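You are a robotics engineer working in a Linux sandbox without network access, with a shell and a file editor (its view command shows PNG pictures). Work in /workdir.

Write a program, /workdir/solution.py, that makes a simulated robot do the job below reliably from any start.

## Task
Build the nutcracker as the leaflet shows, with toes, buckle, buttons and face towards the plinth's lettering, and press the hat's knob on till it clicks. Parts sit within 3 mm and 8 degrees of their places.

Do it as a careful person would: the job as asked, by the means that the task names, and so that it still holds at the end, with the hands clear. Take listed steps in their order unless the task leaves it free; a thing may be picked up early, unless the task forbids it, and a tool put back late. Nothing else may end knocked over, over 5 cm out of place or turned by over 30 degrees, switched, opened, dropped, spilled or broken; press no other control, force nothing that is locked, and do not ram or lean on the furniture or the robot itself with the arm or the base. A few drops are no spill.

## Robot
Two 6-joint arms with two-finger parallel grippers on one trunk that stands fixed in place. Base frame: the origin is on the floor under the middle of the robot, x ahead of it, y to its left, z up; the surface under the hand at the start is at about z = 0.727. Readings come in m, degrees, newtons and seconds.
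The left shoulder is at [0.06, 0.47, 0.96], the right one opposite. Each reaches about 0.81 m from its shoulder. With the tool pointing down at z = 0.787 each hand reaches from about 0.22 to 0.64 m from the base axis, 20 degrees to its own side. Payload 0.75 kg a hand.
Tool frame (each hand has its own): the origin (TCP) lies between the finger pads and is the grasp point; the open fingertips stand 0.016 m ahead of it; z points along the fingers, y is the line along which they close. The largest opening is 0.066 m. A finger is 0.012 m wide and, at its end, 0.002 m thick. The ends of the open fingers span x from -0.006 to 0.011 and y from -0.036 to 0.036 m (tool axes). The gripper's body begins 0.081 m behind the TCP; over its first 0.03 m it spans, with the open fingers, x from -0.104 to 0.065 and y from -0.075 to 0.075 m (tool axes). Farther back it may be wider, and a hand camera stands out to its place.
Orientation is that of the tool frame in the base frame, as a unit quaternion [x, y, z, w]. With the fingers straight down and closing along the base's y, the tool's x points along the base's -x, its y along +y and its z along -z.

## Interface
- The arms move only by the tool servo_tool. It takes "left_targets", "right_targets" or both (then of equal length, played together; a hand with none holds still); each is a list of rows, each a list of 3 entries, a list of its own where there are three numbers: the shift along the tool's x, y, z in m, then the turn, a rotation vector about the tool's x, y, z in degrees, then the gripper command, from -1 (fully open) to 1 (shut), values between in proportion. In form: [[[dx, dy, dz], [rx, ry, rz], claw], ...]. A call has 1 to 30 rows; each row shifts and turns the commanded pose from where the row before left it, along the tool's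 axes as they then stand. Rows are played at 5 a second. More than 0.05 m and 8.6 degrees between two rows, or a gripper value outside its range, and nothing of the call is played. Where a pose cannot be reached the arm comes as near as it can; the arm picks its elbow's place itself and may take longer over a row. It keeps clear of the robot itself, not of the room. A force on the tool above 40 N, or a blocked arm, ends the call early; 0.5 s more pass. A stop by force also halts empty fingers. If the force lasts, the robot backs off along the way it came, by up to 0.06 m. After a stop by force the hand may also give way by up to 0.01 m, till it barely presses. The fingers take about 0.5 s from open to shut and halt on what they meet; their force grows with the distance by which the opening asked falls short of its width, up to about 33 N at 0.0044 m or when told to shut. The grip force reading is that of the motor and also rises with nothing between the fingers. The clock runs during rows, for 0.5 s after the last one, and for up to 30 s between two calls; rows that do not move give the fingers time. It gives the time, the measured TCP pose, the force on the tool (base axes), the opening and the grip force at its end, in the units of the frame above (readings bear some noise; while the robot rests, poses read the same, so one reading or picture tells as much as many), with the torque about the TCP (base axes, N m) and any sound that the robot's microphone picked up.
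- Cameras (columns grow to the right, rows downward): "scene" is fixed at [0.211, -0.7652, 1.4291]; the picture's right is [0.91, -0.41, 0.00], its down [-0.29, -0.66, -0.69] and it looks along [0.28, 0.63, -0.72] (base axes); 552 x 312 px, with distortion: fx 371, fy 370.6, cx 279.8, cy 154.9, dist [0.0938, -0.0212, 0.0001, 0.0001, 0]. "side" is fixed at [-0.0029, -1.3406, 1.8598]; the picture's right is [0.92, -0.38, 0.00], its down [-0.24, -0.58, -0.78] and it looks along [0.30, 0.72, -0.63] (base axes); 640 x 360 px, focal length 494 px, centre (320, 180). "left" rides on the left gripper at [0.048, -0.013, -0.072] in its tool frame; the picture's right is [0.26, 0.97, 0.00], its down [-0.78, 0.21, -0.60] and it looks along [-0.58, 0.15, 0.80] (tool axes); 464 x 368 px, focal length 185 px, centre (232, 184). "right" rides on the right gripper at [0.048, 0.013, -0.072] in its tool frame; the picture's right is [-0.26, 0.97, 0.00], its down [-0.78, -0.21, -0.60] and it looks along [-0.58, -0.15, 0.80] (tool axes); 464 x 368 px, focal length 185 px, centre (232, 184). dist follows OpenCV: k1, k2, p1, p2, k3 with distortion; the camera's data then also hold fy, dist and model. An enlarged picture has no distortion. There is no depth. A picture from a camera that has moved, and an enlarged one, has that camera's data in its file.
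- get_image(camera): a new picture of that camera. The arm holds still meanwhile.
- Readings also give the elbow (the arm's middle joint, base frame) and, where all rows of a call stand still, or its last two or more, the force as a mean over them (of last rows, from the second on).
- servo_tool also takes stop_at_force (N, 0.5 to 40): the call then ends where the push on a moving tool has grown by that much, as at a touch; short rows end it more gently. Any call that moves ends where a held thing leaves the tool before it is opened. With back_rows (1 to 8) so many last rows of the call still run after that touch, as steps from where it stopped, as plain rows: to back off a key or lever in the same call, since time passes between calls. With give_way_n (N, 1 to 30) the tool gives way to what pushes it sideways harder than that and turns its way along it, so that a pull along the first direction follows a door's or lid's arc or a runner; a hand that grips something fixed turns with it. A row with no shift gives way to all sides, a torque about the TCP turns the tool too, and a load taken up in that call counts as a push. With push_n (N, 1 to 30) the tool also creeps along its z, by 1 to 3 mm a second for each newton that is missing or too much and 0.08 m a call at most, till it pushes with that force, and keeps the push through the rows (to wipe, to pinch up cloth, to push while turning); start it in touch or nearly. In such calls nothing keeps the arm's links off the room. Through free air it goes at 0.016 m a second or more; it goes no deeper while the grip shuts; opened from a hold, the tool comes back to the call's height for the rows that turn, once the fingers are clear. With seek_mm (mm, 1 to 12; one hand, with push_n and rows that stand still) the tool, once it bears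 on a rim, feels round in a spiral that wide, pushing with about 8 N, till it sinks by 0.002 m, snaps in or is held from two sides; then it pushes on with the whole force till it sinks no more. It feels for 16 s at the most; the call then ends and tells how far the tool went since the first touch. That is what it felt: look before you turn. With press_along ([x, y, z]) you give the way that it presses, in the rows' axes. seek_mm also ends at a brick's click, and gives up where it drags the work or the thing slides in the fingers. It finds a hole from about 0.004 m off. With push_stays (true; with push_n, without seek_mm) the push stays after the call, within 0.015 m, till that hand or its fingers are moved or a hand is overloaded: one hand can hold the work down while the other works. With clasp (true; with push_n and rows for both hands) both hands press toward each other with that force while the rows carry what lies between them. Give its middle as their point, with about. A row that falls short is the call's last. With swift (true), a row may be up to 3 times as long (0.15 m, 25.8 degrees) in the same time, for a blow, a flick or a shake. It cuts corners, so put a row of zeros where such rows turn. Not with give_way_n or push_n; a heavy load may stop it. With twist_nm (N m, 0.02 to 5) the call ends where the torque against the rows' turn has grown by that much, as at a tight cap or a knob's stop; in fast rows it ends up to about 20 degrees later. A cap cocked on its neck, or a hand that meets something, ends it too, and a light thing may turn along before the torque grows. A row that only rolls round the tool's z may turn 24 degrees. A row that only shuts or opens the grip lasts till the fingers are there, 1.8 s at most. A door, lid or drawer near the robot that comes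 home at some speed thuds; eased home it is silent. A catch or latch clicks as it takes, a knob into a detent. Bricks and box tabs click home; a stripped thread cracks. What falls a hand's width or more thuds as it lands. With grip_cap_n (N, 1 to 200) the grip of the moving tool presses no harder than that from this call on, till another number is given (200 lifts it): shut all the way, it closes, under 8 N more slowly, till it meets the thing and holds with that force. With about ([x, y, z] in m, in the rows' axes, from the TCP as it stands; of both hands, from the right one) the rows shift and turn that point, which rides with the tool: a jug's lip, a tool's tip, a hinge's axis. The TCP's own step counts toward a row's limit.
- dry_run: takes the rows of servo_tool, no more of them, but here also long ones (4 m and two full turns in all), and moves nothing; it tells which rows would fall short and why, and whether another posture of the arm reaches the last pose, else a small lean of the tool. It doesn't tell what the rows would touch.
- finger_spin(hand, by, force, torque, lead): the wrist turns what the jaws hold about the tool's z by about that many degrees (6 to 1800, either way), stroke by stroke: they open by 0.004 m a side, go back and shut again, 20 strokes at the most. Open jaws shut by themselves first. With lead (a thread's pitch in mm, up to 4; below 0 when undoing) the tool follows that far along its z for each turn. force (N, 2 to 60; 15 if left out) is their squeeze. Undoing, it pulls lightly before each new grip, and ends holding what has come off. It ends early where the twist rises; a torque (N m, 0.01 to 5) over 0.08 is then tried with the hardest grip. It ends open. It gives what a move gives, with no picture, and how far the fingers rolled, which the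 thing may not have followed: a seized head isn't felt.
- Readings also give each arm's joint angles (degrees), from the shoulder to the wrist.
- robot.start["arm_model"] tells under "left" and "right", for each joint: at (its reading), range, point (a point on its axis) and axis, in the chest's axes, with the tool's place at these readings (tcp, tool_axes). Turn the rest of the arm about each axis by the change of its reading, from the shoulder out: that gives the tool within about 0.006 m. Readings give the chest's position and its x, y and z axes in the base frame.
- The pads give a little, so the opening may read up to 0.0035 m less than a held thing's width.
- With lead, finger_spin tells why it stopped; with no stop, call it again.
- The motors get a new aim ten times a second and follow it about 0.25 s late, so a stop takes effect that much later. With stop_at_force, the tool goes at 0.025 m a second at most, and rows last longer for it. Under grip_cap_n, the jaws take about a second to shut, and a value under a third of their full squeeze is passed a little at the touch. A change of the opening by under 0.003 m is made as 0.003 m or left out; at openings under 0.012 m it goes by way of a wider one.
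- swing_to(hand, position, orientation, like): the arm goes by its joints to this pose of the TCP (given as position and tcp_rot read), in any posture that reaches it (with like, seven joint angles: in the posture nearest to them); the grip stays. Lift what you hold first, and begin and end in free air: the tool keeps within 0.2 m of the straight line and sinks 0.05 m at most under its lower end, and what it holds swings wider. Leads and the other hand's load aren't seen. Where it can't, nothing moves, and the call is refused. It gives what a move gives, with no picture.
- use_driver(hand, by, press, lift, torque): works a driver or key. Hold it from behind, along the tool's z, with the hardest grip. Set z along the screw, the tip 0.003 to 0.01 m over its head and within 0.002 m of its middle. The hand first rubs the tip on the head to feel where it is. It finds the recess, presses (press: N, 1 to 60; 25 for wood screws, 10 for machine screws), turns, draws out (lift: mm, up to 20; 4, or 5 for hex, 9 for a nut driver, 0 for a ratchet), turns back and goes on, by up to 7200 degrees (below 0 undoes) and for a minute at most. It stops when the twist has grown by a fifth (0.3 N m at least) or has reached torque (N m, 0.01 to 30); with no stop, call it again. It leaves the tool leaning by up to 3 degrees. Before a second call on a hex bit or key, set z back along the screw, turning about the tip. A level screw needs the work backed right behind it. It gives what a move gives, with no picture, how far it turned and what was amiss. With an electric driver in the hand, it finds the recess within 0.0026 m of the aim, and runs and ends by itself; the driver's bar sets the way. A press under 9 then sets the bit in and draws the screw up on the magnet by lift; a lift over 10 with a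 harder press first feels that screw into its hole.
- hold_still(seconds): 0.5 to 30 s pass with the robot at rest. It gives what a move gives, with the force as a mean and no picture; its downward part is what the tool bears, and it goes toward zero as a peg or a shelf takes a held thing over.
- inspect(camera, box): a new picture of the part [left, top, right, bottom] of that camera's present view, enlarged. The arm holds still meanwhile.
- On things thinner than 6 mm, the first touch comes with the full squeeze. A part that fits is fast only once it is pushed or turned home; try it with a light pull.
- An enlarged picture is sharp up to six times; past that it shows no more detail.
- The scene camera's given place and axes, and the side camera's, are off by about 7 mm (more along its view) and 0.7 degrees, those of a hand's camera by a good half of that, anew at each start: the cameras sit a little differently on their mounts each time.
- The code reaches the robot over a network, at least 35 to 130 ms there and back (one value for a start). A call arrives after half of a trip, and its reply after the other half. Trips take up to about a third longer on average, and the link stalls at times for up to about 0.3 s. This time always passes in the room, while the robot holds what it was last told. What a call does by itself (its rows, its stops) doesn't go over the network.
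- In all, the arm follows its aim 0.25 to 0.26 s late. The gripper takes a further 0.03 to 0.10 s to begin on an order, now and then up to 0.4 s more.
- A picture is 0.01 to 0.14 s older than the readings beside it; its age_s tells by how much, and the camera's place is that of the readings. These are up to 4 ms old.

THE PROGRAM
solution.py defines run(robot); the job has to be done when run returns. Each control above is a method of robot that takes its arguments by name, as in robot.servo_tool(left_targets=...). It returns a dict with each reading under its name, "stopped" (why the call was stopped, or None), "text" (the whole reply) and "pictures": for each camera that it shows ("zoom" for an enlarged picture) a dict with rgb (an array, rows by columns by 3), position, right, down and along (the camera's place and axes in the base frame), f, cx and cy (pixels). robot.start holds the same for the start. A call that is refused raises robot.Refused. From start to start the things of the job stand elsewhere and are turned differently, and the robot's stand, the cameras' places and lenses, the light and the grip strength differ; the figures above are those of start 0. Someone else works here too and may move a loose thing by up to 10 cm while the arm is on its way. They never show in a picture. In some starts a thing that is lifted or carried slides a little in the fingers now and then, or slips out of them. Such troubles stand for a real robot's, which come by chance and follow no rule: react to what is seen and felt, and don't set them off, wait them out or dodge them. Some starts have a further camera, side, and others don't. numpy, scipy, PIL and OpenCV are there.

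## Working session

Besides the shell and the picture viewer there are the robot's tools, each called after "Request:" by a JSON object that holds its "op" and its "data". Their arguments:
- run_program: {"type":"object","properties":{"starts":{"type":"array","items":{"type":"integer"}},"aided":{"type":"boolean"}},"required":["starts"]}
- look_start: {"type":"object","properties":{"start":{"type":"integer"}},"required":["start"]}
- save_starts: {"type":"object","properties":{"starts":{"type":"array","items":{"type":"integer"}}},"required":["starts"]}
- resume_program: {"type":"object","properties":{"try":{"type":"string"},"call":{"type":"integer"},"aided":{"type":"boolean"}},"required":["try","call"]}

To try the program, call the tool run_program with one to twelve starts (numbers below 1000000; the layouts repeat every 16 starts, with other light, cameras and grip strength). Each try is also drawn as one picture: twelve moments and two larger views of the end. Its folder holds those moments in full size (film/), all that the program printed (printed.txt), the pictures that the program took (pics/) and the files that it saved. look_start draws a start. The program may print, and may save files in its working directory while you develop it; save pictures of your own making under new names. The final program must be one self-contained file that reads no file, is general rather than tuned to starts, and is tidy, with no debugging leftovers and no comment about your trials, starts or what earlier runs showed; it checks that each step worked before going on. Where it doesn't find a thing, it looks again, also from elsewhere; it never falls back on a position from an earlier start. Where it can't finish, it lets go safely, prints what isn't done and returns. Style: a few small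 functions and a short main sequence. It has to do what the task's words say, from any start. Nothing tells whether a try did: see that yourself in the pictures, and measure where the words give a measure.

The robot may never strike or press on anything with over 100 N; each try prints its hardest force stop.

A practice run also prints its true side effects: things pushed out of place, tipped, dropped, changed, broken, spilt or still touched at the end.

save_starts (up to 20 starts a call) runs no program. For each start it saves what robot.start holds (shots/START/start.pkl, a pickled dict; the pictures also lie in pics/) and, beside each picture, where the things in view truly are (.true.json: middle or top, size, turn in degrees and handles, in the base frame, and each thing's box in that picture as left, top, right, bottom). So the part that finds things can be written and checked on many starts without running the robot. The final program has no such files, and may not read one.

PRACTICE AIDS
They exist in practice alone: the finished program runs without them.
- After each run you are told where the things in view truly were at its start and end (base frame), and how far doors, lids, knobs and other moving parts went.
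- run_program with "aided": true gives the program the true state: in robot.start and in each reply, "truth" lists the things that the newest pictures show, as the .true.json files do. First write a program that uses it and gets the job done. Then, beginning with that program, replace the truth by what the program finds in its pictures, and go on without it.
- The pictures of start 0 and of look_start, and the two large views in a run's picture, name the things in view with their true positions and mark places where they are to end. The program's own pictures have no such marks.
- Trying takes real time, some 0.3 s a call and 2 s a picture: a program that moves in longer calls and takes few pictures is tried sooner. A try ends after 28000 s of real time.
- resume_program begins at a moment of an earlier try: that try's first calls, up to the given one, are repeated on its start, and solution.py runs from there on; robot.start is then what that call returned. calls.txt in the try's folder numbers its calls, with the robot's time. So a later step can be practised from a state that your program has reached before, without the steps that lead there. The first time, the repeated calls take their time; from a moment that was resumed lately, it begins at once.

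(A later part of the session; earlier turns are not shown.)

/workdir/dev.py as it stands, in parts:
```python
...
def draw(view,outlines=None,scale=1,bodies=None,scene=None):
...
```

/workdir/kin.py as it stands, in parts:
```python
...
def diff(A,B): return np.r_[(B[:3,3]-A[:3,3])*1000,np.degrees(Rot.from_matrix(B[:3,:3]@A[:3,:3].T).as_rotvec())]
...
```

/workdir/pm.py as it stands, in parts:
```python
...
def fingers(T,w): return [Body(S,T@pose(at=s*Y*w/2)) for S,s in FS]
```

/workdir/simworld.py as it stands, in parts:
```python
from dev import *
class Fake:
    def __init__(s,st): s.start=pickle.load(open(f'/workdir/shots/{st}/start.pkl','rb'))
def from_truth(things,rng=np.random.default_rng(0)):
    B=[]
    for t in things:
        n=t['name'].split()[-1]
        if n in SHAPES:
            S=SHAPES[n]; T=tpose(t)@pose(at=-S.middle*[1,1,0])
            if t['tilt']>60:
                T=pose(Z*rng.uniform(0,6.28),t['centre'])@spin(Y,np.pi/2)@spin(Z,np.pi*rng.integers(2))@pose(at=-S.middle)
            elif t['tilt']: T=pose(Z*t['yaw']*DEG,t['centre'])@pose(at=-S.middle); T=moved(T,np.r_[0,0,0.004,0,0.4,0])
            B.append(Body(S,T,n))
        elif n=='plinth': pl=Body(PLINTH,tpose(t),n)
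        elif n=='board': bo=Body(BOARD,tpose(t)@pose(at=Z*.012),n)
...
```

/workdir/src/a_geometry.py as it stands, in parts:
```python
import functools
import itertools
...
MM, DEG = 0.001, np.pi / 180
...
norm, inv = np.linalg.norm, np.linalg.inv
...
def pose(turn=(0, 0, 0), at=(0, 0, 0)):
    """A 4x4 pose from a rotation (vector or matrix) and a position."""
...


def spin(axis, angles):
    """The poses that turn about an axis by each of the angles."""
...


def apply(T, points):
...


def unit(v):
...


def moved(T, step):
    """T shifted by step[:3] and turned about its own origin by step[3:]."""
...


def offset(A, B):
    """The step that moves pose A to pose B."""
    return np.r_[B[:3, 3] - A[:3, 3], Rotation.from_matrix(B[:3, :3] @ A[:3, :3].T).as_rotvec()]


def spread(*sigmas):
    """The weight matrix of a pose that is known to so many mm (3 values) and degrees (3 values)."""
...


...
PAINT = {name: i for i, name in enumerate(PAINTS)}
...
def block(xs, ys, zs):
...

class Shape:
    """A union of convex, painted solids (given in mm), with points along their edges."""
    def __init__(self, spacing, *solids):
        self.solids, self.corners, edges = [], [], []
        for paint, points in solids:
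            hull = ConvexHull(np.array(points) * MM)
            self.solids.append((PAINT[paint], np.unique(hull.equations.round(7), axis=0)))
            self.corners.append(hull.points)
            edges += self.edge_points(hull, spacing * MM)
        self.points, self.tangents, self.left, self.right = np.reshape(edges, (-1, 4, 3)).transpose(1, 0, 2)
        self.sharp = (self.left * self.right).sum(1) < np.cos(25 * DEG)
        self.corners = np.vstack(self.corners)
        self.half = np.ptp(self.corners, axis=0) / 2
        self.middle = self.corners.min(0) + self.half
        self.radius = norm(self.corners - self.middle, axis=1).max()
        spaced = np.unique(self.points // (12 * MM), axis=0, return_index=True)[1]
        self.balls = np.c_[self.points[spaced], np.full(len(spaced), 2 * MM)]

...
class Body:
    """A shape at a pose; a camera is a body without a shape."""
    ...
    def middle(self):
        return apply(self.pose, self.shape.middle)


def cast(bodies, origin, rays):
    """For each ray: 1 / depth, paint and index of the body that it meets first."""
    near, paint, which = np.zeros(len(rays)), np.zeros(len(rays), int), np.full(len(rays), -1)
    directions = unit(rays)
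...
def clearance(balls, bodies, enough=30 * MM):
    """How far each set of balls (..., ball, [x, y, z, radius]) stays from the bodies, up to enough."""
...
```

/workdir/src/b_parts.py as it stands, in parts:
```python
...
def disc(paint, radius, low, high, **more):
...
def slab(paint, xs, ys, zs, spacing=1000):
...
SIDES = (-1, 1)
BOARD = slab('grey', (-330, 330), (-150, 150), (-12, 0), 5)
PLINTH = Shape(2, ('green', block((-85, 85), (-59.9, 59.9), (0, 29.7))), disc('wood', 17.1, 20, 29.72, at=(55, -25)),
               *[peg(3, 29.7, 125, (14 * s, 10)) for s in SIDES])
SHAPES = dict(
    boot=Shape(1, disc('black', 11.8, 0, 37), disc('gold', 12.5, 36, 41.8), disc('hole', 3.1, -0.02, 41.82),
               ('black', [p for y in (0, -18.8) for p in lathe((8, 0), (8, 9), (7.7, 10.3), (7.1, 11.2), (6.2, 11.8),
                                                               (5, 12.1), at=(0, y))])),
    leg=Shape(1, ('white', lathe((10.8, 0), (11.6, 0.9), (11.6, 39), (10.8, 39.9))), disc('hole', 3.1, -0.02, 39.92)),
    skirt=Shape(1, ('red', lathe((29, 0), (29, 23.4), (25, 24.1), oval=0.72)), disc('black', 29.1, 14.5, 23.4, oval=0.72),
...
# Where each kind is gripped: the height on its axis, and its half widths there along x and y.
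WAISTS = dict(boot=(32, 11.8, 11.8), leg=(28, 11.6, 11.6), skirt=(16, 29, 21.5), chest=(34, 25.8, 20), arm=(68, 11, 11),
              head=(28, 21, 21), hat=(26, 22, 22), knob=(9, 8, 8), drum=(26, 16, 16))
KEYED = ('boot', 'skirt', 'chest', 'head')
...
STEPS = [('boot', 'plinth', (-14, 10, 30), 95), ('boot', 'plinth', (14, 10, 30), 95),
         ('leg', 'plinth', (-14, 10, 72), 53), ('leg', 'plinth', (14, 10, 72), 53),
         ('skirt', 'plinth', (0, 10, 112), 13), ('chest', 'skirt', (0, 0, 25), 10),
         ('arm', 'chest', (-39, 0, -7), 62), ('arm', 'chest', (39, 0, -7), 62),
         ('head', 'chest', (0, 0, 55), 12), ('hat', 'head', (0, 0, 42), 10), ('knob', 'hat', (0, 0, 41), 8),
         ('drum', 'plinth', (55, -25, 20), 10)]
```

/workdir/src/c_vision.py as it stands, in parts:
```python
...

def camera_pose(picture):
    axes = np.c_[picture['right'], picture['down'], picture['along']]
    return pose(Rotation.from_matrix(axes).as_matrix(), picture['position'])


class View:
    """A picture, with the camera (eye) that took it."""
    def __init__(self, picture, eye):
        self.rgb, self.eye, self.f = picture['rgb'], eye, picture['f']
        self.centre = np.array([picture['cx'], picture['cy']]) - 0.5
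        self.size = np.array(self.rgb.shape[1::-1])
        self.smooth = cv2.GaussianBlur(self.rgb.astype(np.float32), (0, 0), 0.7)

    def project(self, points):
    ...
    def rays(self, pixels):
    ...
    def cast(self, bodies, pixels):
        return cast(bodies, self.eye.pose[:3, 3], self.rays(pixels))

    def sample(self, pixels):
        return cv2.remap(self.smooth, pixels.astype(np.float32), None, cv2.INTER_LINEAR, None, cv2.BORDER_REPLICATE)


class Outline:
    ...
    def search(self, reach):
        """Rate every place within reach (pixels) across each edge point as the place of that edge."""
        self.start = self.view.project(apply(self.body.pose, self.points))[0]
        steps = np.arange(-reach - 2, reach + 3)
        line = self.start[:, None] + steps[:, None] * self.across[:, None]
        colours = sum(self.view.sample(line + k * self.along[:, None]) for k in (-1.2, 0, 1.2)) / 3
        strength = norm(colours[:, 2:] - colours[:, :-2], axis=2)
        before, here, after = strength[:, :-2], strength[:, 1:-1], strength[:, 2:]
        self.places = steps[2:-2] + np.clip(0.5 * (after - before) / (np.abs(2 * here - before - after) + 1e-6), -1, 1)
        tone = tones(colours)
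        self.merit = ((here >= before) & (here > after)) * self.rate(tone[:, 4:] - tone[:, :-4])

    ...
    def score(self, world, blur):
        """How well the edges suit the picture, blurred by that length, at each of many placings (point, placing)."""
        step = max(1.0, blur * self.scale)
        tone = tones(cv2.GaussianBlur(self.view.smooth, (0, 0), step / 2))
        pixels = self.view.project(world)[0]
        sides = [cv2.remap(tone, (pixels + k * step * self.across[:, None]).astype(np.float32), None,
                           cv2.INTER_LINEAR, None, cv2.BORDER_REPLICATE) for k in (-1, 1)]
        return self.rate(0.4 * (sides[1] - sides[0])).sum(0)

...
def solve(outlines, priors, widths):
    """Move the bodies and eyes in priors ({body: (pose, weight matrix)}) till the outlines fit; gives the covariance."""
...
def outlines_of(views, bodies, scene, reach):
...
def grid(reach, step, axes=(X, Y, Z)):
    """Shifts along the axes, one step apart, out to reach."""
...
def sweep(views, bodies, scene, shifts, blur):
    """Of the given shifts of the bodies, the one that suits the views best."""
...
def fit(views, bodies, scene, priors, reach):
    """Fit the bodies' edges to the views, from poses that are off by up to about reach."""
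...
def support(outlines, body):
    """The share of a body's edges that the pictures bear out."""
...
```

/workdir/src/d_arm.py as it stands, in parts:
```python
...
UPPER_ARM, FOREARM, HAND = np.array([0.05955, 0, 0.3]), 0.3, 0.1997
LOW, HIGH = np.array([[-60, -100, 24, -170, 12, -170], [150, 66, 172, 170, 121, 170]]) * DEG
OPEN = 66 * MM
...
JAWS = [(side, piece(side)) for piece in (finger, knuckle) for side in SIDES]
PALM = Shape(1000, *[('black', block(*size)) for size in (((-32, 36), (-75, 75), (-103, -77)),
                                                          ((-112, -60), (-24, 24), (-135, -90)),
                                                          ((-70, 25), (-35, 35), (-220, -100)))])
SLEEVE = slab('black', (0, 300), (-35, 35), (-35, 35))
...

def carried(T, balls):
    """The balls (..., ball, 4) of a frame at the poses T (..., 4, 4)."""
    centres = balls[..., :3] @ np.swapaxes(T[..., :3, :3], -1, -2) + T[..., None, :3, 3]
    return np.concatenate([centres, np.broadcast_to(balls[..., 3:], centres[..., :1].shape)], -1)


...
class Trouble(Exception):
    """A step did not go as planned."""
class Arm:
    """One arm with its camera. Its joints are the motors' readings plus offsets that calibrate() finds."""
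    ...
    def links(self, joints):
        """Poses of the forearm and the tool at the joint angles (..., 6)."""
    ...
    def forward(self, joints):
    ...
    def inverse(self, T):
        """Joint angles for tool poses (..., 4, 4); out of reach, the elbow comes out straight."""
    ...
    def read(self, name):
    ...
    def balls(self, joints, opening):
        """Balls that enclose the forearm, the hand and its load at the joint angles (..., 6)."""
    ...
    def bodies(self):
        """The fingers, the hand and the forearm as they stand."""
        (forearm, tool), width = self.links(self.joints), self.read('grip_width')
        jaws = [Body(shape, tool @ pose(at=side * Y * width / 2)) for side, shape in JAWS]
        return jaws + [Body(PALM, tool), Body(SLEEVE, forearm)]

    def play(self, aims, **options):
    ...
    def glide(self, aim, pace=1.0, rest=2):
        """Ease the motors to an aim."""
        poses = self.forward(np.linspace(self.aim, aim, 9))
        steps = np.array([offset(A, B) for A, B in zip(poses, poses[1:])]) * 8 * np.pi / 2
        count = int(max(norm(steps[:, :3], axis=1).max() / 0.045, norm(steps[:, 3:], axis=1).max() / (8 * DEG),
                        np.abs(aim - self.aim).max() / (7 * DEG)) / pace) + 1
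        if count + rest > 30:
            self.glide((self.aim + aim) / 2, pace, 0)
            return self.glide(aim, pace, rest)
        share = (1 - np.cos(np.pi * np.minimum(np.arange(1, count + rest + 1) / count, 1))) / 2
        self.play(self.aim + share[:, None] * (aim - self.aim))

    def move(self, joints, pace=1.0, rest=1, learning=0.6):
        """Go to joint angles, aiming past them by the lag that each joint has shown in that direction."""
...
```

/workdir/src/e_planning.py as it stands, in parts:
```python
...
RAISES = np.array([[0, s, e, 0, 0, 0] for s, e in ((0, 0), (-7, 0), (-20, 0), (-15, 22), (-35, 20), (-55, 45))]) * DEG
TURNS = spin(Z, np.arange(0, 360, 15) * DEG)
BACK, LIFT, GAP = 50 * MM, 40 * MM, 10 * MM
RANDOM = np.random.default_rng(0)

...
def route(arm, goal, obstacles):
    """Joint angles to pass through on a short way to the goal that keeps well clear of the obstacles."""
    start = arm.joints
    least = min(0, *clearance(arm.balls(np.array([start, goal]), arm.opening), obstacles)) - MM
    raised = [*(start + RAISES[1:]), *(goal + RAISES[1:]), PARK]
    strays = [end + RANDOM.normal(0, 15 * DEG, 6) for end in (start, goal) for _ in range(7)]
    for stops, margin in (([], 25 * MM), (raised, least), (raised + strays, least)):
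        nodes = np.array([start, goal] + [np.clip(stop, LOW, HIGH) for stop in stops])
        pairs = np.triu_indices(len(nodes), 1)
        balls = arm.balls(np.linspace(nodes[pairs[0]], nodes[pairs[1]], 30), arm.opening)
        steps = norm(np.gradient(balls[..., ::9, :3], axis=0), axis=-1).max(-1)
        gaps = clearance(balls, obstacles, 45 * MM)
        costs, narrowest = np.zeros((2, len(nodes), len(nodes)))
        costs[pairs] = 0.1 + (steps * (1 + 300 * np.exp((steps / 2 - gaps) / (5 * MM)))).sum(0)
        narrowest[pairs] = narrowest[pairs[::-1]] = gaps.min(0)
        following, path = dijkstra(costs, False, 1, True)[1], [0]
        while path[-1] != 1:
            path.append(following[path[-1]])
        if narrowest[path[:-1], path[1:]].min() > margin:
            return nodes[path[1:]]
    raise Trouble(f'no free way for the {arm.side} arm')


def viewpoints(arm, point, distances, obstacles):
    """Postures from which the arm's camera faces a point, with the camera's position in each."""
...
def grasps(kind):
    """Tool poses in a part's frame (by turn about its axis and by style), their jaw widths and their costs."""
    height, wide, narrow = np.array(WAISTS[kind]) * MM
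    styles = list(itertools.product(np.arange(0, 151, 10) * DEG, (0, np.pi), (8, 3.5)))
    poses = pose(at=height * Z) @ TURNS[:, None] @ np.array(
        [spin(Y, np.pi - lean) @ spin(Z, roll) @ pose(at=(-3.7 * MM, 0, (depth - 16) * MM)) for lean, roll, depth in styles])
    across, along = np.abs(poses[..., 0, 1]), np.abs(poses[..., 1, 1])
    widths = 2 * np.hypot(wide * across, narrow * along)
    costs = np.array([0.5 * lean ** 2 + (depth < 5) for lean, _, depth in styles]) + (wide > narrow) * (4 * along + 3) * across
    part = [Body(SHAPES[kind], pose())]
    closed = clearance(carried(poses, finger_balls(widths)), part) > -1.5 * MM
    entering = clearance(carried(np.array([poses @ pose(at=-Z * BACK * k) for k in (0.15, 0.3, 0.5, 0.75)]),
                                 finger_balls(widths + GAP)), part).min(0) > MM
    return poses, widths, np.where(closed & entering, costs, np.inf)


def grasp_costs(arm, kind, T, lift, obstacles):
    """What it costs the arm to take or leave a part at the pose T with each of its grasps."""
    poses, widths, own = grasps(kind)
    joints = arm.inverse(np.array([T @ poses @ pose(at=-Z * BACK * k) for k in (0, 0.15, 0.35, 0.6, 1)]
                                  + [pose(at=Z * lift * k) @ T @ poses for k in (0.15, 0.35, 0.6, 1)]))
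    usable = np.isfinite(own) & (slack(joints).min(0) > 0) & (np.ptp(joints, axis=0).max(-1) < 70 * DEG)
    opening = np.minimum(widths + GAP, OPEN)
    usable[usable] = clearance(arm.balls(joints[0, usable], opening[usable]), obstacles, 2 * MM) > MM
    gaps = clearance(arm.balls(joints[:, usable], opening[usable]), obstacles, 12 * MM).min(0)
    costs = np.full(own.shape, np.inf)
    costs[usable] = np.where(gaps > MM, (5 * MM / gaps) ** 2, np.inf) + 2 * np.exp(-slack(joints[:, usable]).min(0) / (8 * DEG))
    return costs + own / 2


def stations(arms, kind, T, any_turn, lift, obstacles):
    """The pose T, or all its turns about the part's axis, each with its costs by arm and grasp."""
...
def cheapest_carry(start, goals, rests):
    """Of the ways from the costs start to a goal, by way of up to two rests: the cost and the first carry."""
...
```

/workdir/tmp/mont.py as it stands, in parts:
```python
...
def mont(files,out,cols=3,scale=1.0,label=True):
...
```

```bash
cd /workdir && python3 - <<'E'
s=open('src/a_geometry.py').read()
s=s.replace('''            self.solids.append((PAINT[paint], np.unique(hull.equations.round(7), axis=0)))
''','''            box = np.r_[np.c_[np.eye(3), -hull.max_bound], np.c_[-np.eye(3), hull.min_bound]]
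            self.solids.append((PAINT[paint], np.unique(np.r_[hull.equations, box].round(7), axis=0)))
''')
s=s.replace('''    """The step that moves pose A to pose B."""
    return np.r_[B[:3, 3] - A[:3, 3], Rotation.from_matrix(B[:3, :3] @ A[:3, :3].T).as_rotvec()]''','''    """The step that moves pose A to pose B."""
    turn = Rotation.from_matrix(B[..., :3, :3] @ np.swapaxes(A[..., :3, :3], -1, -2))
    return np.concatenate([B[..., :3, 3] - A[..., :3, 3], turn.as_rotvec()], -1)''')
s=s.replace('''def offset(A, B):''','''def raised(T, height):
    return pose(at=height * Z) @ T


def offset(A, B):''')
s=s.replace('''        return apply(self.pose, self.shape.middle)
''','''        return apply(self.pose, self.shape.middle)

    @property
    def corners(self):
        return apply(self.pose, self.shape.corners)
''')
open('src/a_geometry.py','w').write(s)

s=open('src/b_parts.py').read()
s=s.replace("skirt=(16, 29, 21.5)","skirt=(18, 29, 21.5)").replace("arm=(68, 11, 11)","arm=(71, 11, 11)").replace("knob=(9, 8, 8)","knob=(10, 8, 8)")
open('src/b_parts.py','w').write(s)

s=open('src/c_vision.py').read()
s=s.replace("return cast(bodies, self.eye.pose[:3, 3], self.rays(pixels))","return cast(bodies + getattr(self.eye, 'blockers', []), self.eye.pose[:3, 3], self.rays(pixels))")
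open('src/c_vision.py','w').write(s)

s=open('src/d_arm.py').read()
s=s.replace("[[-60, -100, 24, -170, 12, -170], [150, 66, 172, 170, 121, 170]]","[[-60, -100, 24, -168, 8, -168], [150, 69.3, 172, 168, 122, 168]]")
s=s.replace('''        (forearm, tool), width = self.links(self.joints), self.read('grip_width')
        jaws = [Body(shape, tool @ pose(at=side * Y * width / 2)) for side, shape in JAWS]
        return jaws + [Body(PALM, tool), Body(SLEEVE, forearm)]
''','''        forearm, tool = self.links(self.joints)
        return jaws(tool, self.read('grip_width')) + [Body(PALM, tool), Body(SLEEVE, forearm)]
''')
s=s.replace('''def carried(T, balls):''','''def jaws(tool, width):
    return [Body(shape, tool @ pose(at=side * Y * width / 2)) for side, shape in JAWS]


def carried(T, balls):''')
s=s.replace("steps = np.array([offset(A, B) for A, B in zip(poses, poses[1:])]) * 8 * np.pi / 2","steps = offset(poses[:-1], poses[1:]) * 8 * np.pi / 2")
s+='''

class Shot(Body):
    """An arm's camera where it stands now, with its whole picture."""

    def __init__(self, arm, in_the_way=()):
        picture = arm.robot.get_image(camera=arm.side)['pictures'][arm.side]
        self.arm, self.in_the_way, self.width = arm, list(in_the_way), arm.read('grip_width')
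        self.motors = arm.inverse(camera_pose(picture) @ inv(arm.given_mount))
        super().__init__(None, self.expected)
        self.whole = View(picture, self)

    @property
    def expected(self):
        """The camera's pose by the arm's joints."""
        return self.arm.forward(self.motors + self.arm.offsets) @ self.arm.mount

    @property
    def blockers(self):
        return jaws(self.pose @ inv(self.arm.mount), self.width) + self.in_the_way

    def enlarge(self, box):
        return View(self.arm.robot.inspect(camera=self.arm.side, box=np.round(box, 2).tolist())['pictures']['zoom'], self)

    def close_up(self, points, margin=6):
        """An enlarged view of the points."""
        size, pixels = self.whole.size, np.clip(self.whole.project(points)[0], 0, self.whole.size)
        half = size / 2 * np.clip(((np.ptp(pixels, axis=0) + 2 * margin) / size).max(), 1 / 6, 1)
        middle = np.clip((pixels.min(0) + pixels.max(0)) / 2, half, size - half)
        return self.enlarge(np.r_[middle - half, middle + half])
'''
open('src/d_arm.py','w').write(s)

s=open('src/e_planning.py').read()
s=s.replace("np.arange(0, 360, 15)","np.arange(0, 360, 10)")
s=s.replace("    raised = [*(start","    above = [*(start").replace("(raised, least), (raised + strays, least)","(above, least), (above + strays, least)")
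a=s.index("    styles = list("); b=s.index("    part = [Body(SHAPES[kind]")
s=s[:a]+'''    leans = [spin(Y, np.pi - lean * DEG) for lean in range(0, 151, 10)]
    hands = [spin(Z, roll) @ pose(at=(-3.7 * MM, 0, (depth - 16) * MM)) for roll in (0, np.pi) for depth in DEPTHS]
    length = SHAPES[kind].corners[:, 2].max()
    holds = [raised(lean, height) for lean in leans] + [raised(spin(X, np.pi / 2), length / 2)]
    poses = TURNS[:, None] @ np.array([hold @ hand for hold in holds for hand in hands])
    across, along, endwise = np.moveaxis(np.abs(poses[..., :3, 1]), -1, 0)
    widths = 2 * np.hypot(wide * across, narrow * along) + length * endwise
    costs = (np.resize(list(DEPTHS.values()), poses.shape[1]) + 0.25 * np.arccos(-poses[..., 2, 2]) ** 2 + 3 * endwise
             + (wide > narrow) * (2 * along + 1.5) * across)
'''+s[b:]
s=s.replace("np.where(closed & entering, costs, np.inf)","np.where(closed & entering & (widths < OPEN - 6 * MM), costs, np.inf)")
s=s.replace("RANDOM =","DEPTHS = {8: 0, 3.5: 0.6, -4: 10}  # mm that the fingertips go past a part's axis, and the cost of that\nRANDOM =")
s=s.replace("usable[usable] = clearance(arm.balls(joints[0, usable], opening[usable]), obstacles, 2 * MM) > MM\n    gaps = clearance(arm.balls(joints[:, usable], opening[usable]), obstacles, 12 * MM).min(0)",
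"usable[usable] = clearance(arm.balls(joints[0, usable], widths[usable]), obstacles, 2 * MM) > MM\n    gaps = clearance(arm.balls(joints[:, usable], opening[:, usable]), obstacles, 12 * MM).min(0)")
s=s.replace("opening = np.minimum(widths + GAP, OPEN)","opening = np.array([np.minimum(widths + GAP, OPEN)] * 5 + [widths] * 5)")
s=s.replace("[pose(at=Z * lift * k) @ T @ poses for k in (0.15, 0.35, 0.6, 1)]","[raised(T, lift * k) @ poses for k in shares]").replace("for k in (0, 0.15, 0.35, 0.6, 1)]","for k in shares]").replace("    poses, widths, own = grasps(kind)\n","    (poses, widths, own), shares = grasps(kind), (0, 0.15, 0.35, 0.6, 1)\n")
open('src/e_planning.py','w').write(s)
E
cat > src/f_bench.py <<'E'


# ---------------------------------------------------------------- the bench and what is known of it

TABLE = slab('table', (0, 1200), (-1200, 1200), (-60, -12))
STAND = Body(Shape(1000, ('none', block((-200, 179), (-700, 700), (700, 836))),
                   *[disc('none', 85, 836, 1000, at=(60, 470 * s)) for s in SIDES]), pose())
BY_JOINTS = spread(0.3, 0.06)


class Bench:
    """The two arms and the things before them."""

    def __init__(self, robot):
        self.arms = [Arm(robot, side) for side in ('left', 'right')]
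        self.plinth, self.board = Body(PLINTH, pose(), 'plinth'), Body(BOARD, pose(), 'board')
        self.fixtures, self.loose, self.built, self.fixes = [STAND], [], [], []
        self.mounts = {arm: (arm.given_mount, spread(4, 0.4)) for arm in self.arms}

    @property
    def table(self):
        return Body(TABLE, pose(at=self.plinth.pose[2, 3] * Z))

    def scene(self, *without):
        bodies = [self.table, self.board, self.plinth] + self.fixtures + self.loose + self.built
        return [body for body in bodies if body not in without]

    def other(self, arm):
        return self.arms[arm is self.arms[0]]

    def obstacles(self, arm):
        return self.scene(arm.held) + self.other(arm).bodies()

    def travel(self, arm, joints):
        *stops, last = route(arm, joints, self.obstacles(arm))
        for stop in stops:
            arm.move(stop, rest=0, learning=0)
        arm.move(last, rest=3, learning=0.2)

    def shoot(self, arm):
        return Shot(arm, self.other(arm).bodies())

    def face(self, arm, body, distances, merit, point=None):
        """Bring the arm's camera to where it sees a body best; merit rates the directions from the body to it."""
        point = body.middle if point is None else point
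        joints, eyes = viewpoints(arm, point, distances, self.obstacles(arm))
        if not len(joints):
            raise Trouble(f'the {arm.side} camera cannot face the {body.name}')
        around = [thing for thing in self.obstacles(arm) if clearance(np.r_[point, 0][None], [thing]) > 4 * MM and thing is not body]
        hidden = np.mean([cast(around, point + shift, eyes - point)[0] > 1 for shift in np.r_[np.eye(3), -np.eye(3)] * 4 * MM], 0)
        rating = merit(unit(eyes - point)) - 2 * hidden - 2 * norm(eyes - point, axis=1) - 0.08 * norm(joints - arm.joints, axis=1)
        self.travel(arm, joints[rating.argmax()])
        return self.shoot(arm)

    def take_fix(self, shot, views, reach):
        """Measure where a camera is from how it sees the plinth, and note that for the calibration."""
        outlines, covariance = fit(views, [self.plinth], [self.plinth], {shot: (shot.pose, spread(15, 3))}, reach)
        if support(outlines, self.plinth) > 0.5:
            weight = np.linalg.cholesky(inv(covariance + inv(BY_JOINTS))).T
            self.fixes.append((shot.arm, shot.motors, inv(self.plinth.pose) @ shot.pose, weight))

    def calibrate(self):
        """Find the plinth's pose, the joints' offsets and the cameras' mounts that explain all the fixes."""
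        start = self.plinth.pose, [(arm.offsets, arm.mount) for arm in self.arms]

        def misses(change):
            self.plinth.pose, found = moved(start[0], np.r_[change[:3], 0, 0, change[3]]), [change[:4]]
            for arm, (offsets, mount), own in zip(self.arms, start[1], change[4:].reshape(2, 12)):
                arm.offsets, arm.mount = offsets + own[:6], moved(mount, own[6:])
                likely, weight = self.mounts[arm]
                found += [arm.offsets / DEG / (1, 0.5, 0.5, 3, 2, 3), offset(likely, arm.mount) @ np.linalg.cholesky(weight)]
                fixes = [fix[1:] for fix in self.fixes if fix[0] is arm]
                if fixes:
                    motors, seen, weights = map(np.array, zip(*fixes))
                    errors = offset(arm.forward(motors + arm.offsets) @ arm.mount, self.plinth.pose @ seen)
                    found += list((weights @ errors[..., None])[..., 0])
            return np.concatenate(found)

        misses(least_squares(misses, np.zeros(28), loss='soft_l1', f_scale=2, x_scale=0.01, max_nfev=25).x)

    def measure_mount(self, arm, shots):
        """Measure where a camera sits on its hand from how it sees the fingers."""
        eye = Body(None, arm.mount)
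        for reach in np.array([2, 0.8, 0.4]) * MM:
            outlines = []
            for shot in shots:
                view, hand = copy.copy(shot.whole), jaws(pose(), shot.width)
                view.eye = eye
                outlines += outlines_of([view], hand[:2], hand, reach)
            solve(outlines, {eye: (arm.mount, spread(2, 0.3))}, reach * np.geomspace(1, 0.3, 5))
        self.mounts[arm] = eye.pose, spread(0.15, 0.15, 0.3, 0.15, 0.15, 0.1)

    def free_spots(self, part, count):
        """Places on the board, far apart, where a part can be put down."""
        spots = apply(self.board.pose, np.array(block(range(-290, 291, 10), range(-110, 111, 10), (0,))) * MM)
        room = clearance(np.c_[spots + 10 * MM * Z, np.zeros(len(spots))][:, None], self.scene(part)[2:], 0.1)
        spots = spots[room > min(part.shape.radius + 30 * MM, 0.9 * room.max())]
        chosen = [spots[norm(spots[:, :2] - (0.3, 0), axis=1).argmin()]]
        while len(chosen) < count:
            chosen.append(spots[norm(spots[:, None] - chosen, axis=2).min(1).argmax()])
        return chosen

    def plan(self, part, seat, entry):
        """The next carry on the part's way to its seat: arm, grasp, jaw width, where to, and whether that is the seat."""
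        def options(T, any_turn, lift=LIFT):
            return stations(self.arms, part.name, T, any_turn, lift, self.scene(part))

        start, round_part = options(part.pose, False)[0][1], part.name not in KEYED
        goals, rests = options(seat, round_part, entry + HOVER), []
        best = cheapest_carry(start, goals, rests)
        if best[0] > 5:
            rests += [rest for spot in self.free_spots(part, 10) for rest in options(pose(at=spot), True)]
            best = cheapest_carry(start, goals, rests)
        if best[0] > 14 and abs(part.pose[2, 2]) < 0.3:
            lying = pose(at=-np.r_[part.middle[:2], part.corners[:, 2].min()]) @ part.pose
            rests += [rest for spot in self.free_spots(part, 5) for turn in TURNS[::4]
                      for rest in options(pose(at=spot) @ turn @ lying, round_part)]
            best = cheapest_carry(start, goals, rests)
        cost, (arm, *grasp), place, home = best
        if not np.isfinite(cost):
            raise Trouble(f'no grasp takes the {part.name} to its place')
        poses, widths, _ = grasps(part.name)
        trace('plan', part.name, cost, arm, grasp, home)  #DEV
        return self.arms[arm], poses[tuple(grasp)], widths[tuple(grasp)], place, home
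E
sed -i 's/^import functools/import copy\nimport functools/' src/a_geometry.py
sed -i 's/^BACK, LIFT, GAP = .*/BACK, LIFT, HOVER, GAP = 50 * MM, 40 * MM, 20 * MM, 10 * MM/' src/e_planning.py
cat >> dev.py <<'E'
HOOK={}
def trace(what,*a):
    if what in HOOK: return HOOK[what](*a)
    print(what,*[round(float(x),3) if isinstance(x,(float,np.floating)) else x for x in a],flush=True)
def style(name,cost,arm,grasp,home): s=int(grasp[1]); return f'{name}:{"LR"[arm]}{s//6*10 if s<96 else "END"}{"f"*(s//3%2)}{["","s","X"][s%3]}({cost:.1f})'
HOOK['plan']=lambda *a:print('plan',style(*a),'home' if a[-1] else 'rest',flush=True)
E
cat > tmp/p1.py <<'E'
from simworld import *
TR=pickle.load(open('truth.pkl','rb'))
for k in SHAPES: t=time.time(); g=grasps(k); print(k,np.isfinite(g[2]).sum(),round(time.time()-t,1),end='; ')
print()
HOOK['plan']=lambda *a:print(style(*a),end=' ') if a[1]>4 else 0
for st in map(int,sys.argv[1:]):
    b=Bench(Fake(st)); b.loose,b.plinth,b.board=from_truth(TR[st]); t0=time.time(); built={'plinth':b.plinth}; print(st,end=' ')
    for kind,base,seat,entry in STEPS:
        goal=built[base].pose@pose(at=np.array(seat)*MM); c=[p for p in b.loose if p.name==kind]
        if c:
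            part=c[0]
            try:
                for hop in range(4):
                    arm,g,w,part.pose,home=b.plan(part,goal,entry*MM)
                    if home: break
            except Trouble as e: print('FAIL',kind,end=' ')
            b.loose.remove(part)
        part=Body(SHAPES[kind],goal,kind); b.built.append(part); built[kind]=part
    print(round(time.time()-t0))
E
./py tmp/p1.py $(seq 0 15) > tmp/o1.txt & ./py tmp/p1.py $(seq 16 31) > tmp/o2.txt; wait; cat tmp/o1.txt tmp/o2.txt
```

```text
boot 3370 0.6; leg 3672 0.2; skirt 3672 0.3; chest 1916 0.4; arm 3456 0.2; head 3124 0.4; hat 3672 0.6; knob 3672 0.2; drum 3672 0.3; 
0 knob:R70fs(5.5) 7
1 chest:R50(7.3) knob:L80X(12.6) 10
2 boot:L70s(5.8) FAIL chest knob:R80s(4.8) drum:L20(4.1) 13
3 boot:L70s(12.7) knob:R70fs(5.7) 19
4 drum:L40(4.0) 9
5 leg:L70s(9.4) skirt:L50s(8.6) knob:R80s(7.4) drum:L120s(6.5) 22
6 boot:LENDs(12.7) boot:L30f(4.2) knob:R70s(5.0) 16
7 knob:R80s(4.8) 9
8 arm:R30(4.2) knob:L70X(12.3) 12
9 knob:R70fs(5.7) 10
10 chest:R0f(5.0) knob:R70fs(5.4) 11
11 chest:R40(4.7) knob:R70fs(5.6) 12
12 knob:R80s(4.8) 8
13 skirt:R50X(17.9) knob:R80s(4.9) 8
14 FAIL leg head:L110fs(13.3) knob:R80s(4.9) 20
15 boot:L90s(6.1) skirt:L60(7.0) chest:R20(5.4) knob:R80X(13.6) 19
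boot 3370 0.6; leg 3672 0.2; skirt 3672 0.3; chest 1916 0.4; arm 3456 0.2; head 3124 0.4; hat 3672 0.6; knob 3672 0.2; drum 3672 0.3; 
16 knob:R70fs(5.5) 7
17 chest:R40(7.1) knob:L80X(12.6) 10
18 boot:L70s(5.9) FAIL chest knob:R80s(4.8) drum:L20(4.3) 13
19 boot:L60fs(4.8) chest:R40(5.1) knob:R70fs(5.4) 9
20 drum:L40(4.0) 9
21 leg:L70s(9.4) skirt:L50s(8.6) knob:R80s(7.4) drum:L120s(6.5) 21
22 boot:LENDs(12.6) boot:L30f(4.2) knob:R70s(5.0) 15
23 knob:R80s(4.8) 9
24 arm:R30f(4.2) knob:L80X(13.4) 12
25 knob:R80X(13.5) 9
26 chest:R0f(5.1) knob:R70s(4.9) 9
27 chest:R40(4.6) knob:R70s(5.0) 12
28 knob:R80s(4.8) 8
29 skirt:R50X(17.9) knob:R80s(4.9) 8
30 leg:LENDfX(19.8) head:L80X(14.1) knob:R80s(5.1) 22
31 boot:L90fs(6.1) skirt:L60(6.9) chest:R20(5.5) knob:R80X(12.4) 19
```

```bash
cd /workdir && python3 - <<'E'
s=open('src/c_vision.py').read()
s=s.replace("self.smooth = cv2.GaussianBlur(self.rgb.astype(np.float32), (0, 0), 0.7)","self.smooth = cv2.GaussianBlur(np.asarray(self.rgb, np.uint8), (0, 0), 0.7)")
s=s.replace('''
    def sample(self, pixels):
        return cv2.remap(self.smooth, pixels.astype(np.float32), None, cv2.INTER_LINEAR, None, cv2.BORDER_REPLICATE)
''','''
    def shows(self, points, margin=4):
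        pixels = self.project(points)[0]
        return ((pixels > margin) & (pixels < self.size - margin)).all(-1)
''')
s=s.replace('''def camera_pose''','''def sample(image, pixels):
    pixels = np.clip(pixels, -9, 9999).astype(np.float32)
    return cv2.remap(image, pixels, None, cv2.INTER_LINEAR, None, cv2.BORDER_REPLICATE).astype(np.float32)


def camera_pose''')
s=s.replace("self.view.sample(line + k * self.along[:, None])","sample(self.view.smooth, line + k * self.along[:, None])")
s=s.replace('''[cv2.remap(tone, (pixels + k * step * self.across[:, None]).astype(np.float32), None,
                           cv2.INTER_LINEAR, None, cv2.BORDER_REPLICATE) for k in (-1, 1)]''','''[sample(tone, pixels + k * step * self.across[:, None]) for k in (-1, 1)]''')
open('src/c_vision.py','w').write(s)
E
cat > exp1.py <<'E'
import sys; sys.path.insert(0,'/workdir')
from simworld import *
SURVEY=np.array([[5,-20,115,10,48,-25],[22,20,70,-12,58,20],[52,22,68,15,62,-30],[50,-15,110,-20,45,35]])*DEG
def sweep_fix(b,shot,views,reach):
    shot.pose=shot.expected
    if not shot.whole.shows(b.plinth.corners).mean()>0.9: return
    shot.pose[:3,3]-=sweep([shot.whole],[b.plinth],[b.plinth],grid(reach,max(reach/12,MM),shot.pose[:3,:2].T),max(reach/12,MM))
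    fit([shot.whole],[b.plinth],[b.plinth],{shot:(shot.expected,spread(10,3))},min(reach,8*MM))
    n=len(b.fixes); b.take_fix(shot,views,2*MM); e=kin.diff(shot.expected,shot.pose); b.calibrate(); print(shot.arm.side,len(b.fixes)>n,e,kin.diff(shot.expected,b.plinth.pose@b.fixes[-1][2]) if b.fixes else '')
def setup(robot):
    b=Bench(robot); loose,b.plinth,b.board=from_truth(robot.start['truth']); shots=[]; T0=b.plinth.pose
    for a in b.arms: a.move(PARK,learning=0)
    for a in b.arms:
        for q in SURVEY:
            a.move(q,rest=3,learning=0.2); s=b.shoot(a); w,h=s.whole.size
            s.views=[s.enlarge([x*w,y*h,(x+.5)*w,(y+.5)*h]) for x in (0,.5) for y in (0,.5)]; shots.append(s)
        a.move(PARK,learning=0)
    for s in shots[::-1]: sweep_fix(b,s,s.views,40*MM)
    b.fixtures.append(Body(slab('none',(100,1000),(-1000,1000),(0,830)),pose())); b.fixtures.append(Body(slab('none',(660,1000),(-1000,1000),(0,1010)),pose()))
    extra=[]
    for a in b.arms:
        done=[unit(s.pose[:3,3]-b.plinth.middle) for s in shots if s.arm is a]; own=[]
        for k in range(6):
            a.opening=(66,50,33,17,25,40)[k]*MM
            s=b.face(a,b.plinth,(0.2,0.3),lambda d:2*norm(d[:,None]-done,axis=2).min(1)+RANDOM.uniform(0,.5,len(d))); done.append(unit(s.pose[:3,3]-b.plinth.middle))
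            s.views=[s.close_up(b.plinth.corners,12)]; sweep_fix(b,s,s.views,12*MM); own.append(s)
        b.measure_mount(a,own); print('mount',kin.diff(a.given_mount,a.mount),kin.diff(a.mount,b.mounts[a][0])); b.calibrate(); a.opening=OPEN; b.travel(a,PARK); extra+=own
    del b.fixtures[1:]
    print('plinth',kin.diff(T0,b.plinth.pose),[np.degrees(a.offsets) for a in b.arms],'res',np.std([kin.diff(a.forward(m+a.offsets)@a.mount,b.plinth.pose@s) for a,m,s,_ in b.fixes],0))
    for s in shots+extra: s.pose=s.expected
    b.loose=loose
    return b,shots,extra
def save(b,name,*more):
    r=b.arms[0].robot
    for a in b.arms: a.robot=None
    pickle.dump((b,*more),open(name,'wb'))
    for a in b.arms: a.robot=r
def run(robot):
    t=time.process_time(); b,shots,extra=setup(robot); save(b,'state.pkl',shots,extra); print('cpu',time.process_time()-t)
E
echo "import sys; sys.path.insert(0,'/workdir')
from exp1 import run" > solution.py
```

```text
(no output)
```

Request:
{"op": "run_program", "data": {"starts": [0], "aided": true}}

```text
start 0: the program ran to its end; ended at 128 s after 97 calls; force stops 0; side effects: none; picture: runs/013_start0/film.png
truly, at the start (base frame, m): green plinth middle [0.448, -0.062, 0.801], turned -98.0 degrees; black boot middle [0.615, 0.224, 0.76], turned 9.0 degrees; white leg middle [0.469, 0.086, 0.759], turned -98.0 degrees; black boot middle [0.515, 0.076, 0.76], turned -3.0 degrees; white leg middle [0.333, 0.151, 0.759], turned -113.0 degrees; belted coat skirt middle [0.622, 0.148, 0.756], turned -21.0 degrees; red chest middle [0.542, -0.226, 0.772], turned -164.0 degrees; red arm middle [0.252, -0.418, 0.766], turned -154.0 degrees; red arm middle [0.582, -0.322, 0.766], turned 20.0 degrees; painted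 head middle [0.396, -0.197, 0.765], turned 39.0 degrees; tall black hat middle [0.308, -0.144, 0.763], turned 136.0 degrees; blue drum middle [0.554, 0.251, 0.757], turned -44.0 degrees; gold hat knob middle [0.355, -0.054, 0.747], turned -75.0 degrees; grey project board middle [0.448, -0.062, 0.733], turned -98.0 degrees
truly, at the end (base frame, m): green plinth middle [0.448, -0.062, 0.801], turned -98.0 degrees; black boot middle [0.615, 0.224, 0.76], turned 9.0 degrees; white leg middle [0.469, 0.086, 0.759], turned -98.0 degrees; black boot middle [0.515, 0.076, 0.76], turned -3.0 degrees; white leg middle [0.333, 0.151, 0.759], turned -113.0 degrees; belted coat skirt middle [0.622, 0.148, 0.756], turned -21.0 degrees; red chest middle [0.542, -0.226, 0.772], turned -164.0 degrees; red arm middle [0.252, -0.418, 0.766], turned -154.0 degrees; red arm middle [0.582, -0.322, 0.766], turned 20.0 degrees; painted head middle [0.396, -0.197, 0.765], turned 39.0 degrees; tall black hat middle [0.308, -0.144, 0.763], turned 136.0 degrees; blue drum middle [0.554, 0.251, 0.757], turned -44.0 degrees; gold hat knob middle [0.355, -0.054, 0.747], turned -75.0 degrees
left True [-6.57 -4.15  1.39 -1.89  1.5   2.61] [-0.  0. -0. -0.  0. -0.]
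left False [20.43  6.12 24.66 -2.97  6.62 -2.82] [ 74.37 181.12 181.02  13.02  11.31 -94.61]
left True [ 1.63  1.01  3.27 -0.89 -2.42  0.22] [-0.01 -0.01 -0.03  0.   -0.01 -0.  ]
left True [ 0.55  1.32  0.49 -0.25 -0.14  0.06] [ 0.16  0.06  0.18 -0.02  0.02 -0.01]
left True [ 0.04  0.54 -0.08 -0.14  0.04 -0.08] [ 0.    0.32 -0.02 -0.09  0.02 -0.06]
left True [0.74 0.17 0.24 0.07 0.05 0.02] [0.22 0.06 0.06 0.03 0.02 0.  ]
left True [-0.29 -0.34  0.82  0.25  0.12  0.13] [-0.18 -0.19  0.6   0.16  0.08  0.08]
mount [-1.15 -2.31 -0.79  0.71 -0.12 -0.02] [ 0.34 -0.1   0.95  0.01 -0.03  0.18]
right True [-4.35  3.75  1.47 -1.76 -1.07  1.44] [ 0.    0.03 -0.01 -0.   -0.   -0.  ]
right True [ 4.   -0.25  5.98  0.04 -0.8  -0.45] [-0.22  0.1   0.18 -0.04 -0.03 -0.06]
right True [-2.12  0.33 -0.71  0.13 -0.12  0.13] [-0.67 -0.06  0.    0.04 -0.06  0.06]
right True [-0.2  -0.38 -0.95  0.1  -0.03 -0.05] [ 0.09 -0.08 -0.37  0.02 -0.01 -0.01]
right True [ 0.2  -0.24 -0.92 -0.15  0.01 -0.13] [ 0.12  0.05 -0.65 -0.12 -0.   -0.1 ]
right True [-0.32 -0.46 -0.25  0.04 -0.   -0.07] [-0.18 -0.24 -0.13  0.02  0.   -0.04]
mount [ 3.98 -1.94 -6.38 -0.15  0.08 -0.  ] [-1.1  -0.01 -0.33 -0.16  0.01  0.01]
plinth [ 0.96 -3.74 -0.52  0.    0.   -0.38] [array([ 0.21,  0.16, -0.26,  0.39, -1.21,  3.03]), array([ 0.18,  0.16, -0.02, -1.82,  0.28, -1.61])] res [0.3  0.36 0.44 0.1  0.06 0.08]
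cpu 4.076212794
```

```bash
cd /workdir && cat > tmp/v1.py <<'E'
from exp1 import *
b,shots,extra=pickle.load(open(sorted(glob.glob('runs/*/state.pkl'))[-1],'rb'))
mont([draw(s.whole,bodies=[b.plinth]) for s in shots+extra[:4]],'tmp/a.png',4,0.75)
for s in shots: print(s.pose[:3,3],s.pose[:3,2])
E
./py tmp/v1.py
```

```text
[0.35 0.43 1.1 ] [ 0.95 -0.21 -0.25]
[0.52 0.28 1.09] [ 0.94  0.08 -0.34]
[0.33 0.07 1.08] [ 0.36 -0.86 -0.37]
[0.27 0.21 1.12] [ 0.94 -0.29 -0.17]
[ 0.34 -0.44  1.11] [ 0.93  0.24 -0.28]
[ 0.51 -0.29  1.09] [ 0.94 -0.07 -0.34]
[ 0.34 -0.08  1.08] [ 0.33  0.86 -0.4 ]
[ 0.27 -0.22  1.12] [ 0.93  0.31 -0.17]
```

```bash
cd /workdir && cat > tmp/s1.py <<'E'
from simworld import *
arms=[Arm(Fake(0),s) for s in('left','right')]
G=np.array(block(np.arange(.2,.73,.04),np.arange(-.56,.57,.04),(0.75,))); rng=np.random.default_rng(1)
def cover(q):
    out=[]
    for a in arms:
        T=a.forward(q); eye=Body(None,T@a.mount); v=View(dict(rgb=np.zeros((368,464,3),np.uint8),f=185,cx=232,cy=184),eye); d=G-eye.pose[:3,3]
        ok=v.shows(G,20)
        for w in (.066,.05): ok&=cast(jaws(T,w),eye.pose[:3,3],d)[0]==0
        out.append(ok*np.clip(0.42/norm(d,axis=1)*(-unit(d)[:,2]+.15),0,1)**2)
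    return sum(out)
C=[]
while len(C)<1500:
    q=np.round(rng.uniform([-5,-30,40,-40,25,-160],[70,40,130,40,115,160])/5)*5*DEG; a=arms[0]; B=a.balls(q,OPEN); E=a.forward(q)@a.mount
    if (B[:,2]-B[:,3]).min()>0.98 and (B[:,0]+B[:,3]).max()<0.62 and B[:,1].min()>-0.05 and E[2,2]<-.8 and E[2,3]<1.14 and E[0,3]>.24: C.append((q,cover(q)))
M=np.array([c for _,c in C]); pick=list(rng.integers(len(C),size=5))
for it in range(30):
    i=it%5; rest=M[pick].sum(0)-M[pick[i]]; pick[i]=np.exp(-(rest+M)/1.0).sum(1).argmin()
for i in sorted(pick,key=lambda i:C[i][0][5]): E=arms[0].forward(C[i][0])@arms[0].mount; print(np.degrees(C[i][0]).round().astype(int).tolist(),E[:3,3],E[:3,2])
print(M[pick].sum(0).reshape(14,-1)[:,::2].round(1))
E
./py tmp/s1.py
```

```text
[55, 25, 65, -20, 60, -140] [0.45 0.04 1.13] [-0.07 -0.18 -0.98]
[45, -10, 120, -35, 40, -130] [0.38 0.25 1.1 ] [ 0.06 -0.11 -0.99]
[20, 10, 80, -15, 100, -80] [0.43 0.42 1.14] [-0.01 -0.33 -0.95]
[-5, 15, 80, 10, 115, -5] [0.39 0.47 1.13] [ 0.11 -0.06 -0.99]
[5, -20, 125, 15, 35, 155] [0.42 0.42 1.12] [ 0.06 -0.15 -0.99]
[[1.9 2.8 3.8 2.8 1.8 2.4 2.1 1.9 2.1 2.4 1.8 2.8 3.8 2.8 1.9]
 [2.1 3.2 3.  3.1 1.9 2.6 2.9 3.1 2.9 2.6 1.9 3.  4.  3.2 2.9]
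 [3.1 3.2 3.  3.  1.9 3.4 3.3 3.2 3.3 3.4 1.9 3.  3.  3.2 3.1]
 [3.2 3.2 3.3 4.  3.  3.9 3.4 4.  3.4 3.9 2.9 4.  3.3 3.2 3.2]
 [2.2 3.2 3.3 4.5 3.3 2.9 4.  4.  4.  2.9 3.3 4.5 3.3 3.2 1.2]
 [1.2 3.2 3.3 3.5 3.1 3.  4.6 5.8 4.6 3.  3.1 3.5 3.3 3.2 1.2]
 [1.2 3.2 3.3 2.5 3.1 3.3 4.2 5.8 5.2 3.3 3.1 2.5 3.3 3.2 1.2]
 [2.2 2.2 3.3 2.5 4.1 4.3 4.1 5.1 4.1 4.3 4.1 2.5 3.3 2.2 2.2]
 [2.7 3.  4.3 3.5 4.  4.1 4.  4.9 4.  4.1 4.  3.5 4.3 3.  2.7]
 [2.7 3.  4.3 4.  3.8 4.9 4.8 4.7 4.8 4.9 3.8 4.  4.3 2.9 2.7]
 [3.4 3.8 4.1 3.2 3.6 4.  4.5 4.4 4.1 4.  3.6 3.2 4.1 3.8 3.4]
 [2.9 3.4 3.7 3.7 3.2 3.6 3.5 3.6 3.7 3.5 3.1 3.6 3.7 3.4 2.9]
 [2.5 2.9 3.1 3.1 2.6 2.9 3.1 3.1 3.1 2.9 2.6 3.1 3.1 2.9 2.5]
 [2.1 2.4 2.6 2.6 2.3 2.5 2.6 2.7 2.6 2.5 2.3 2.6 2.6 2.4 2.1]]
```

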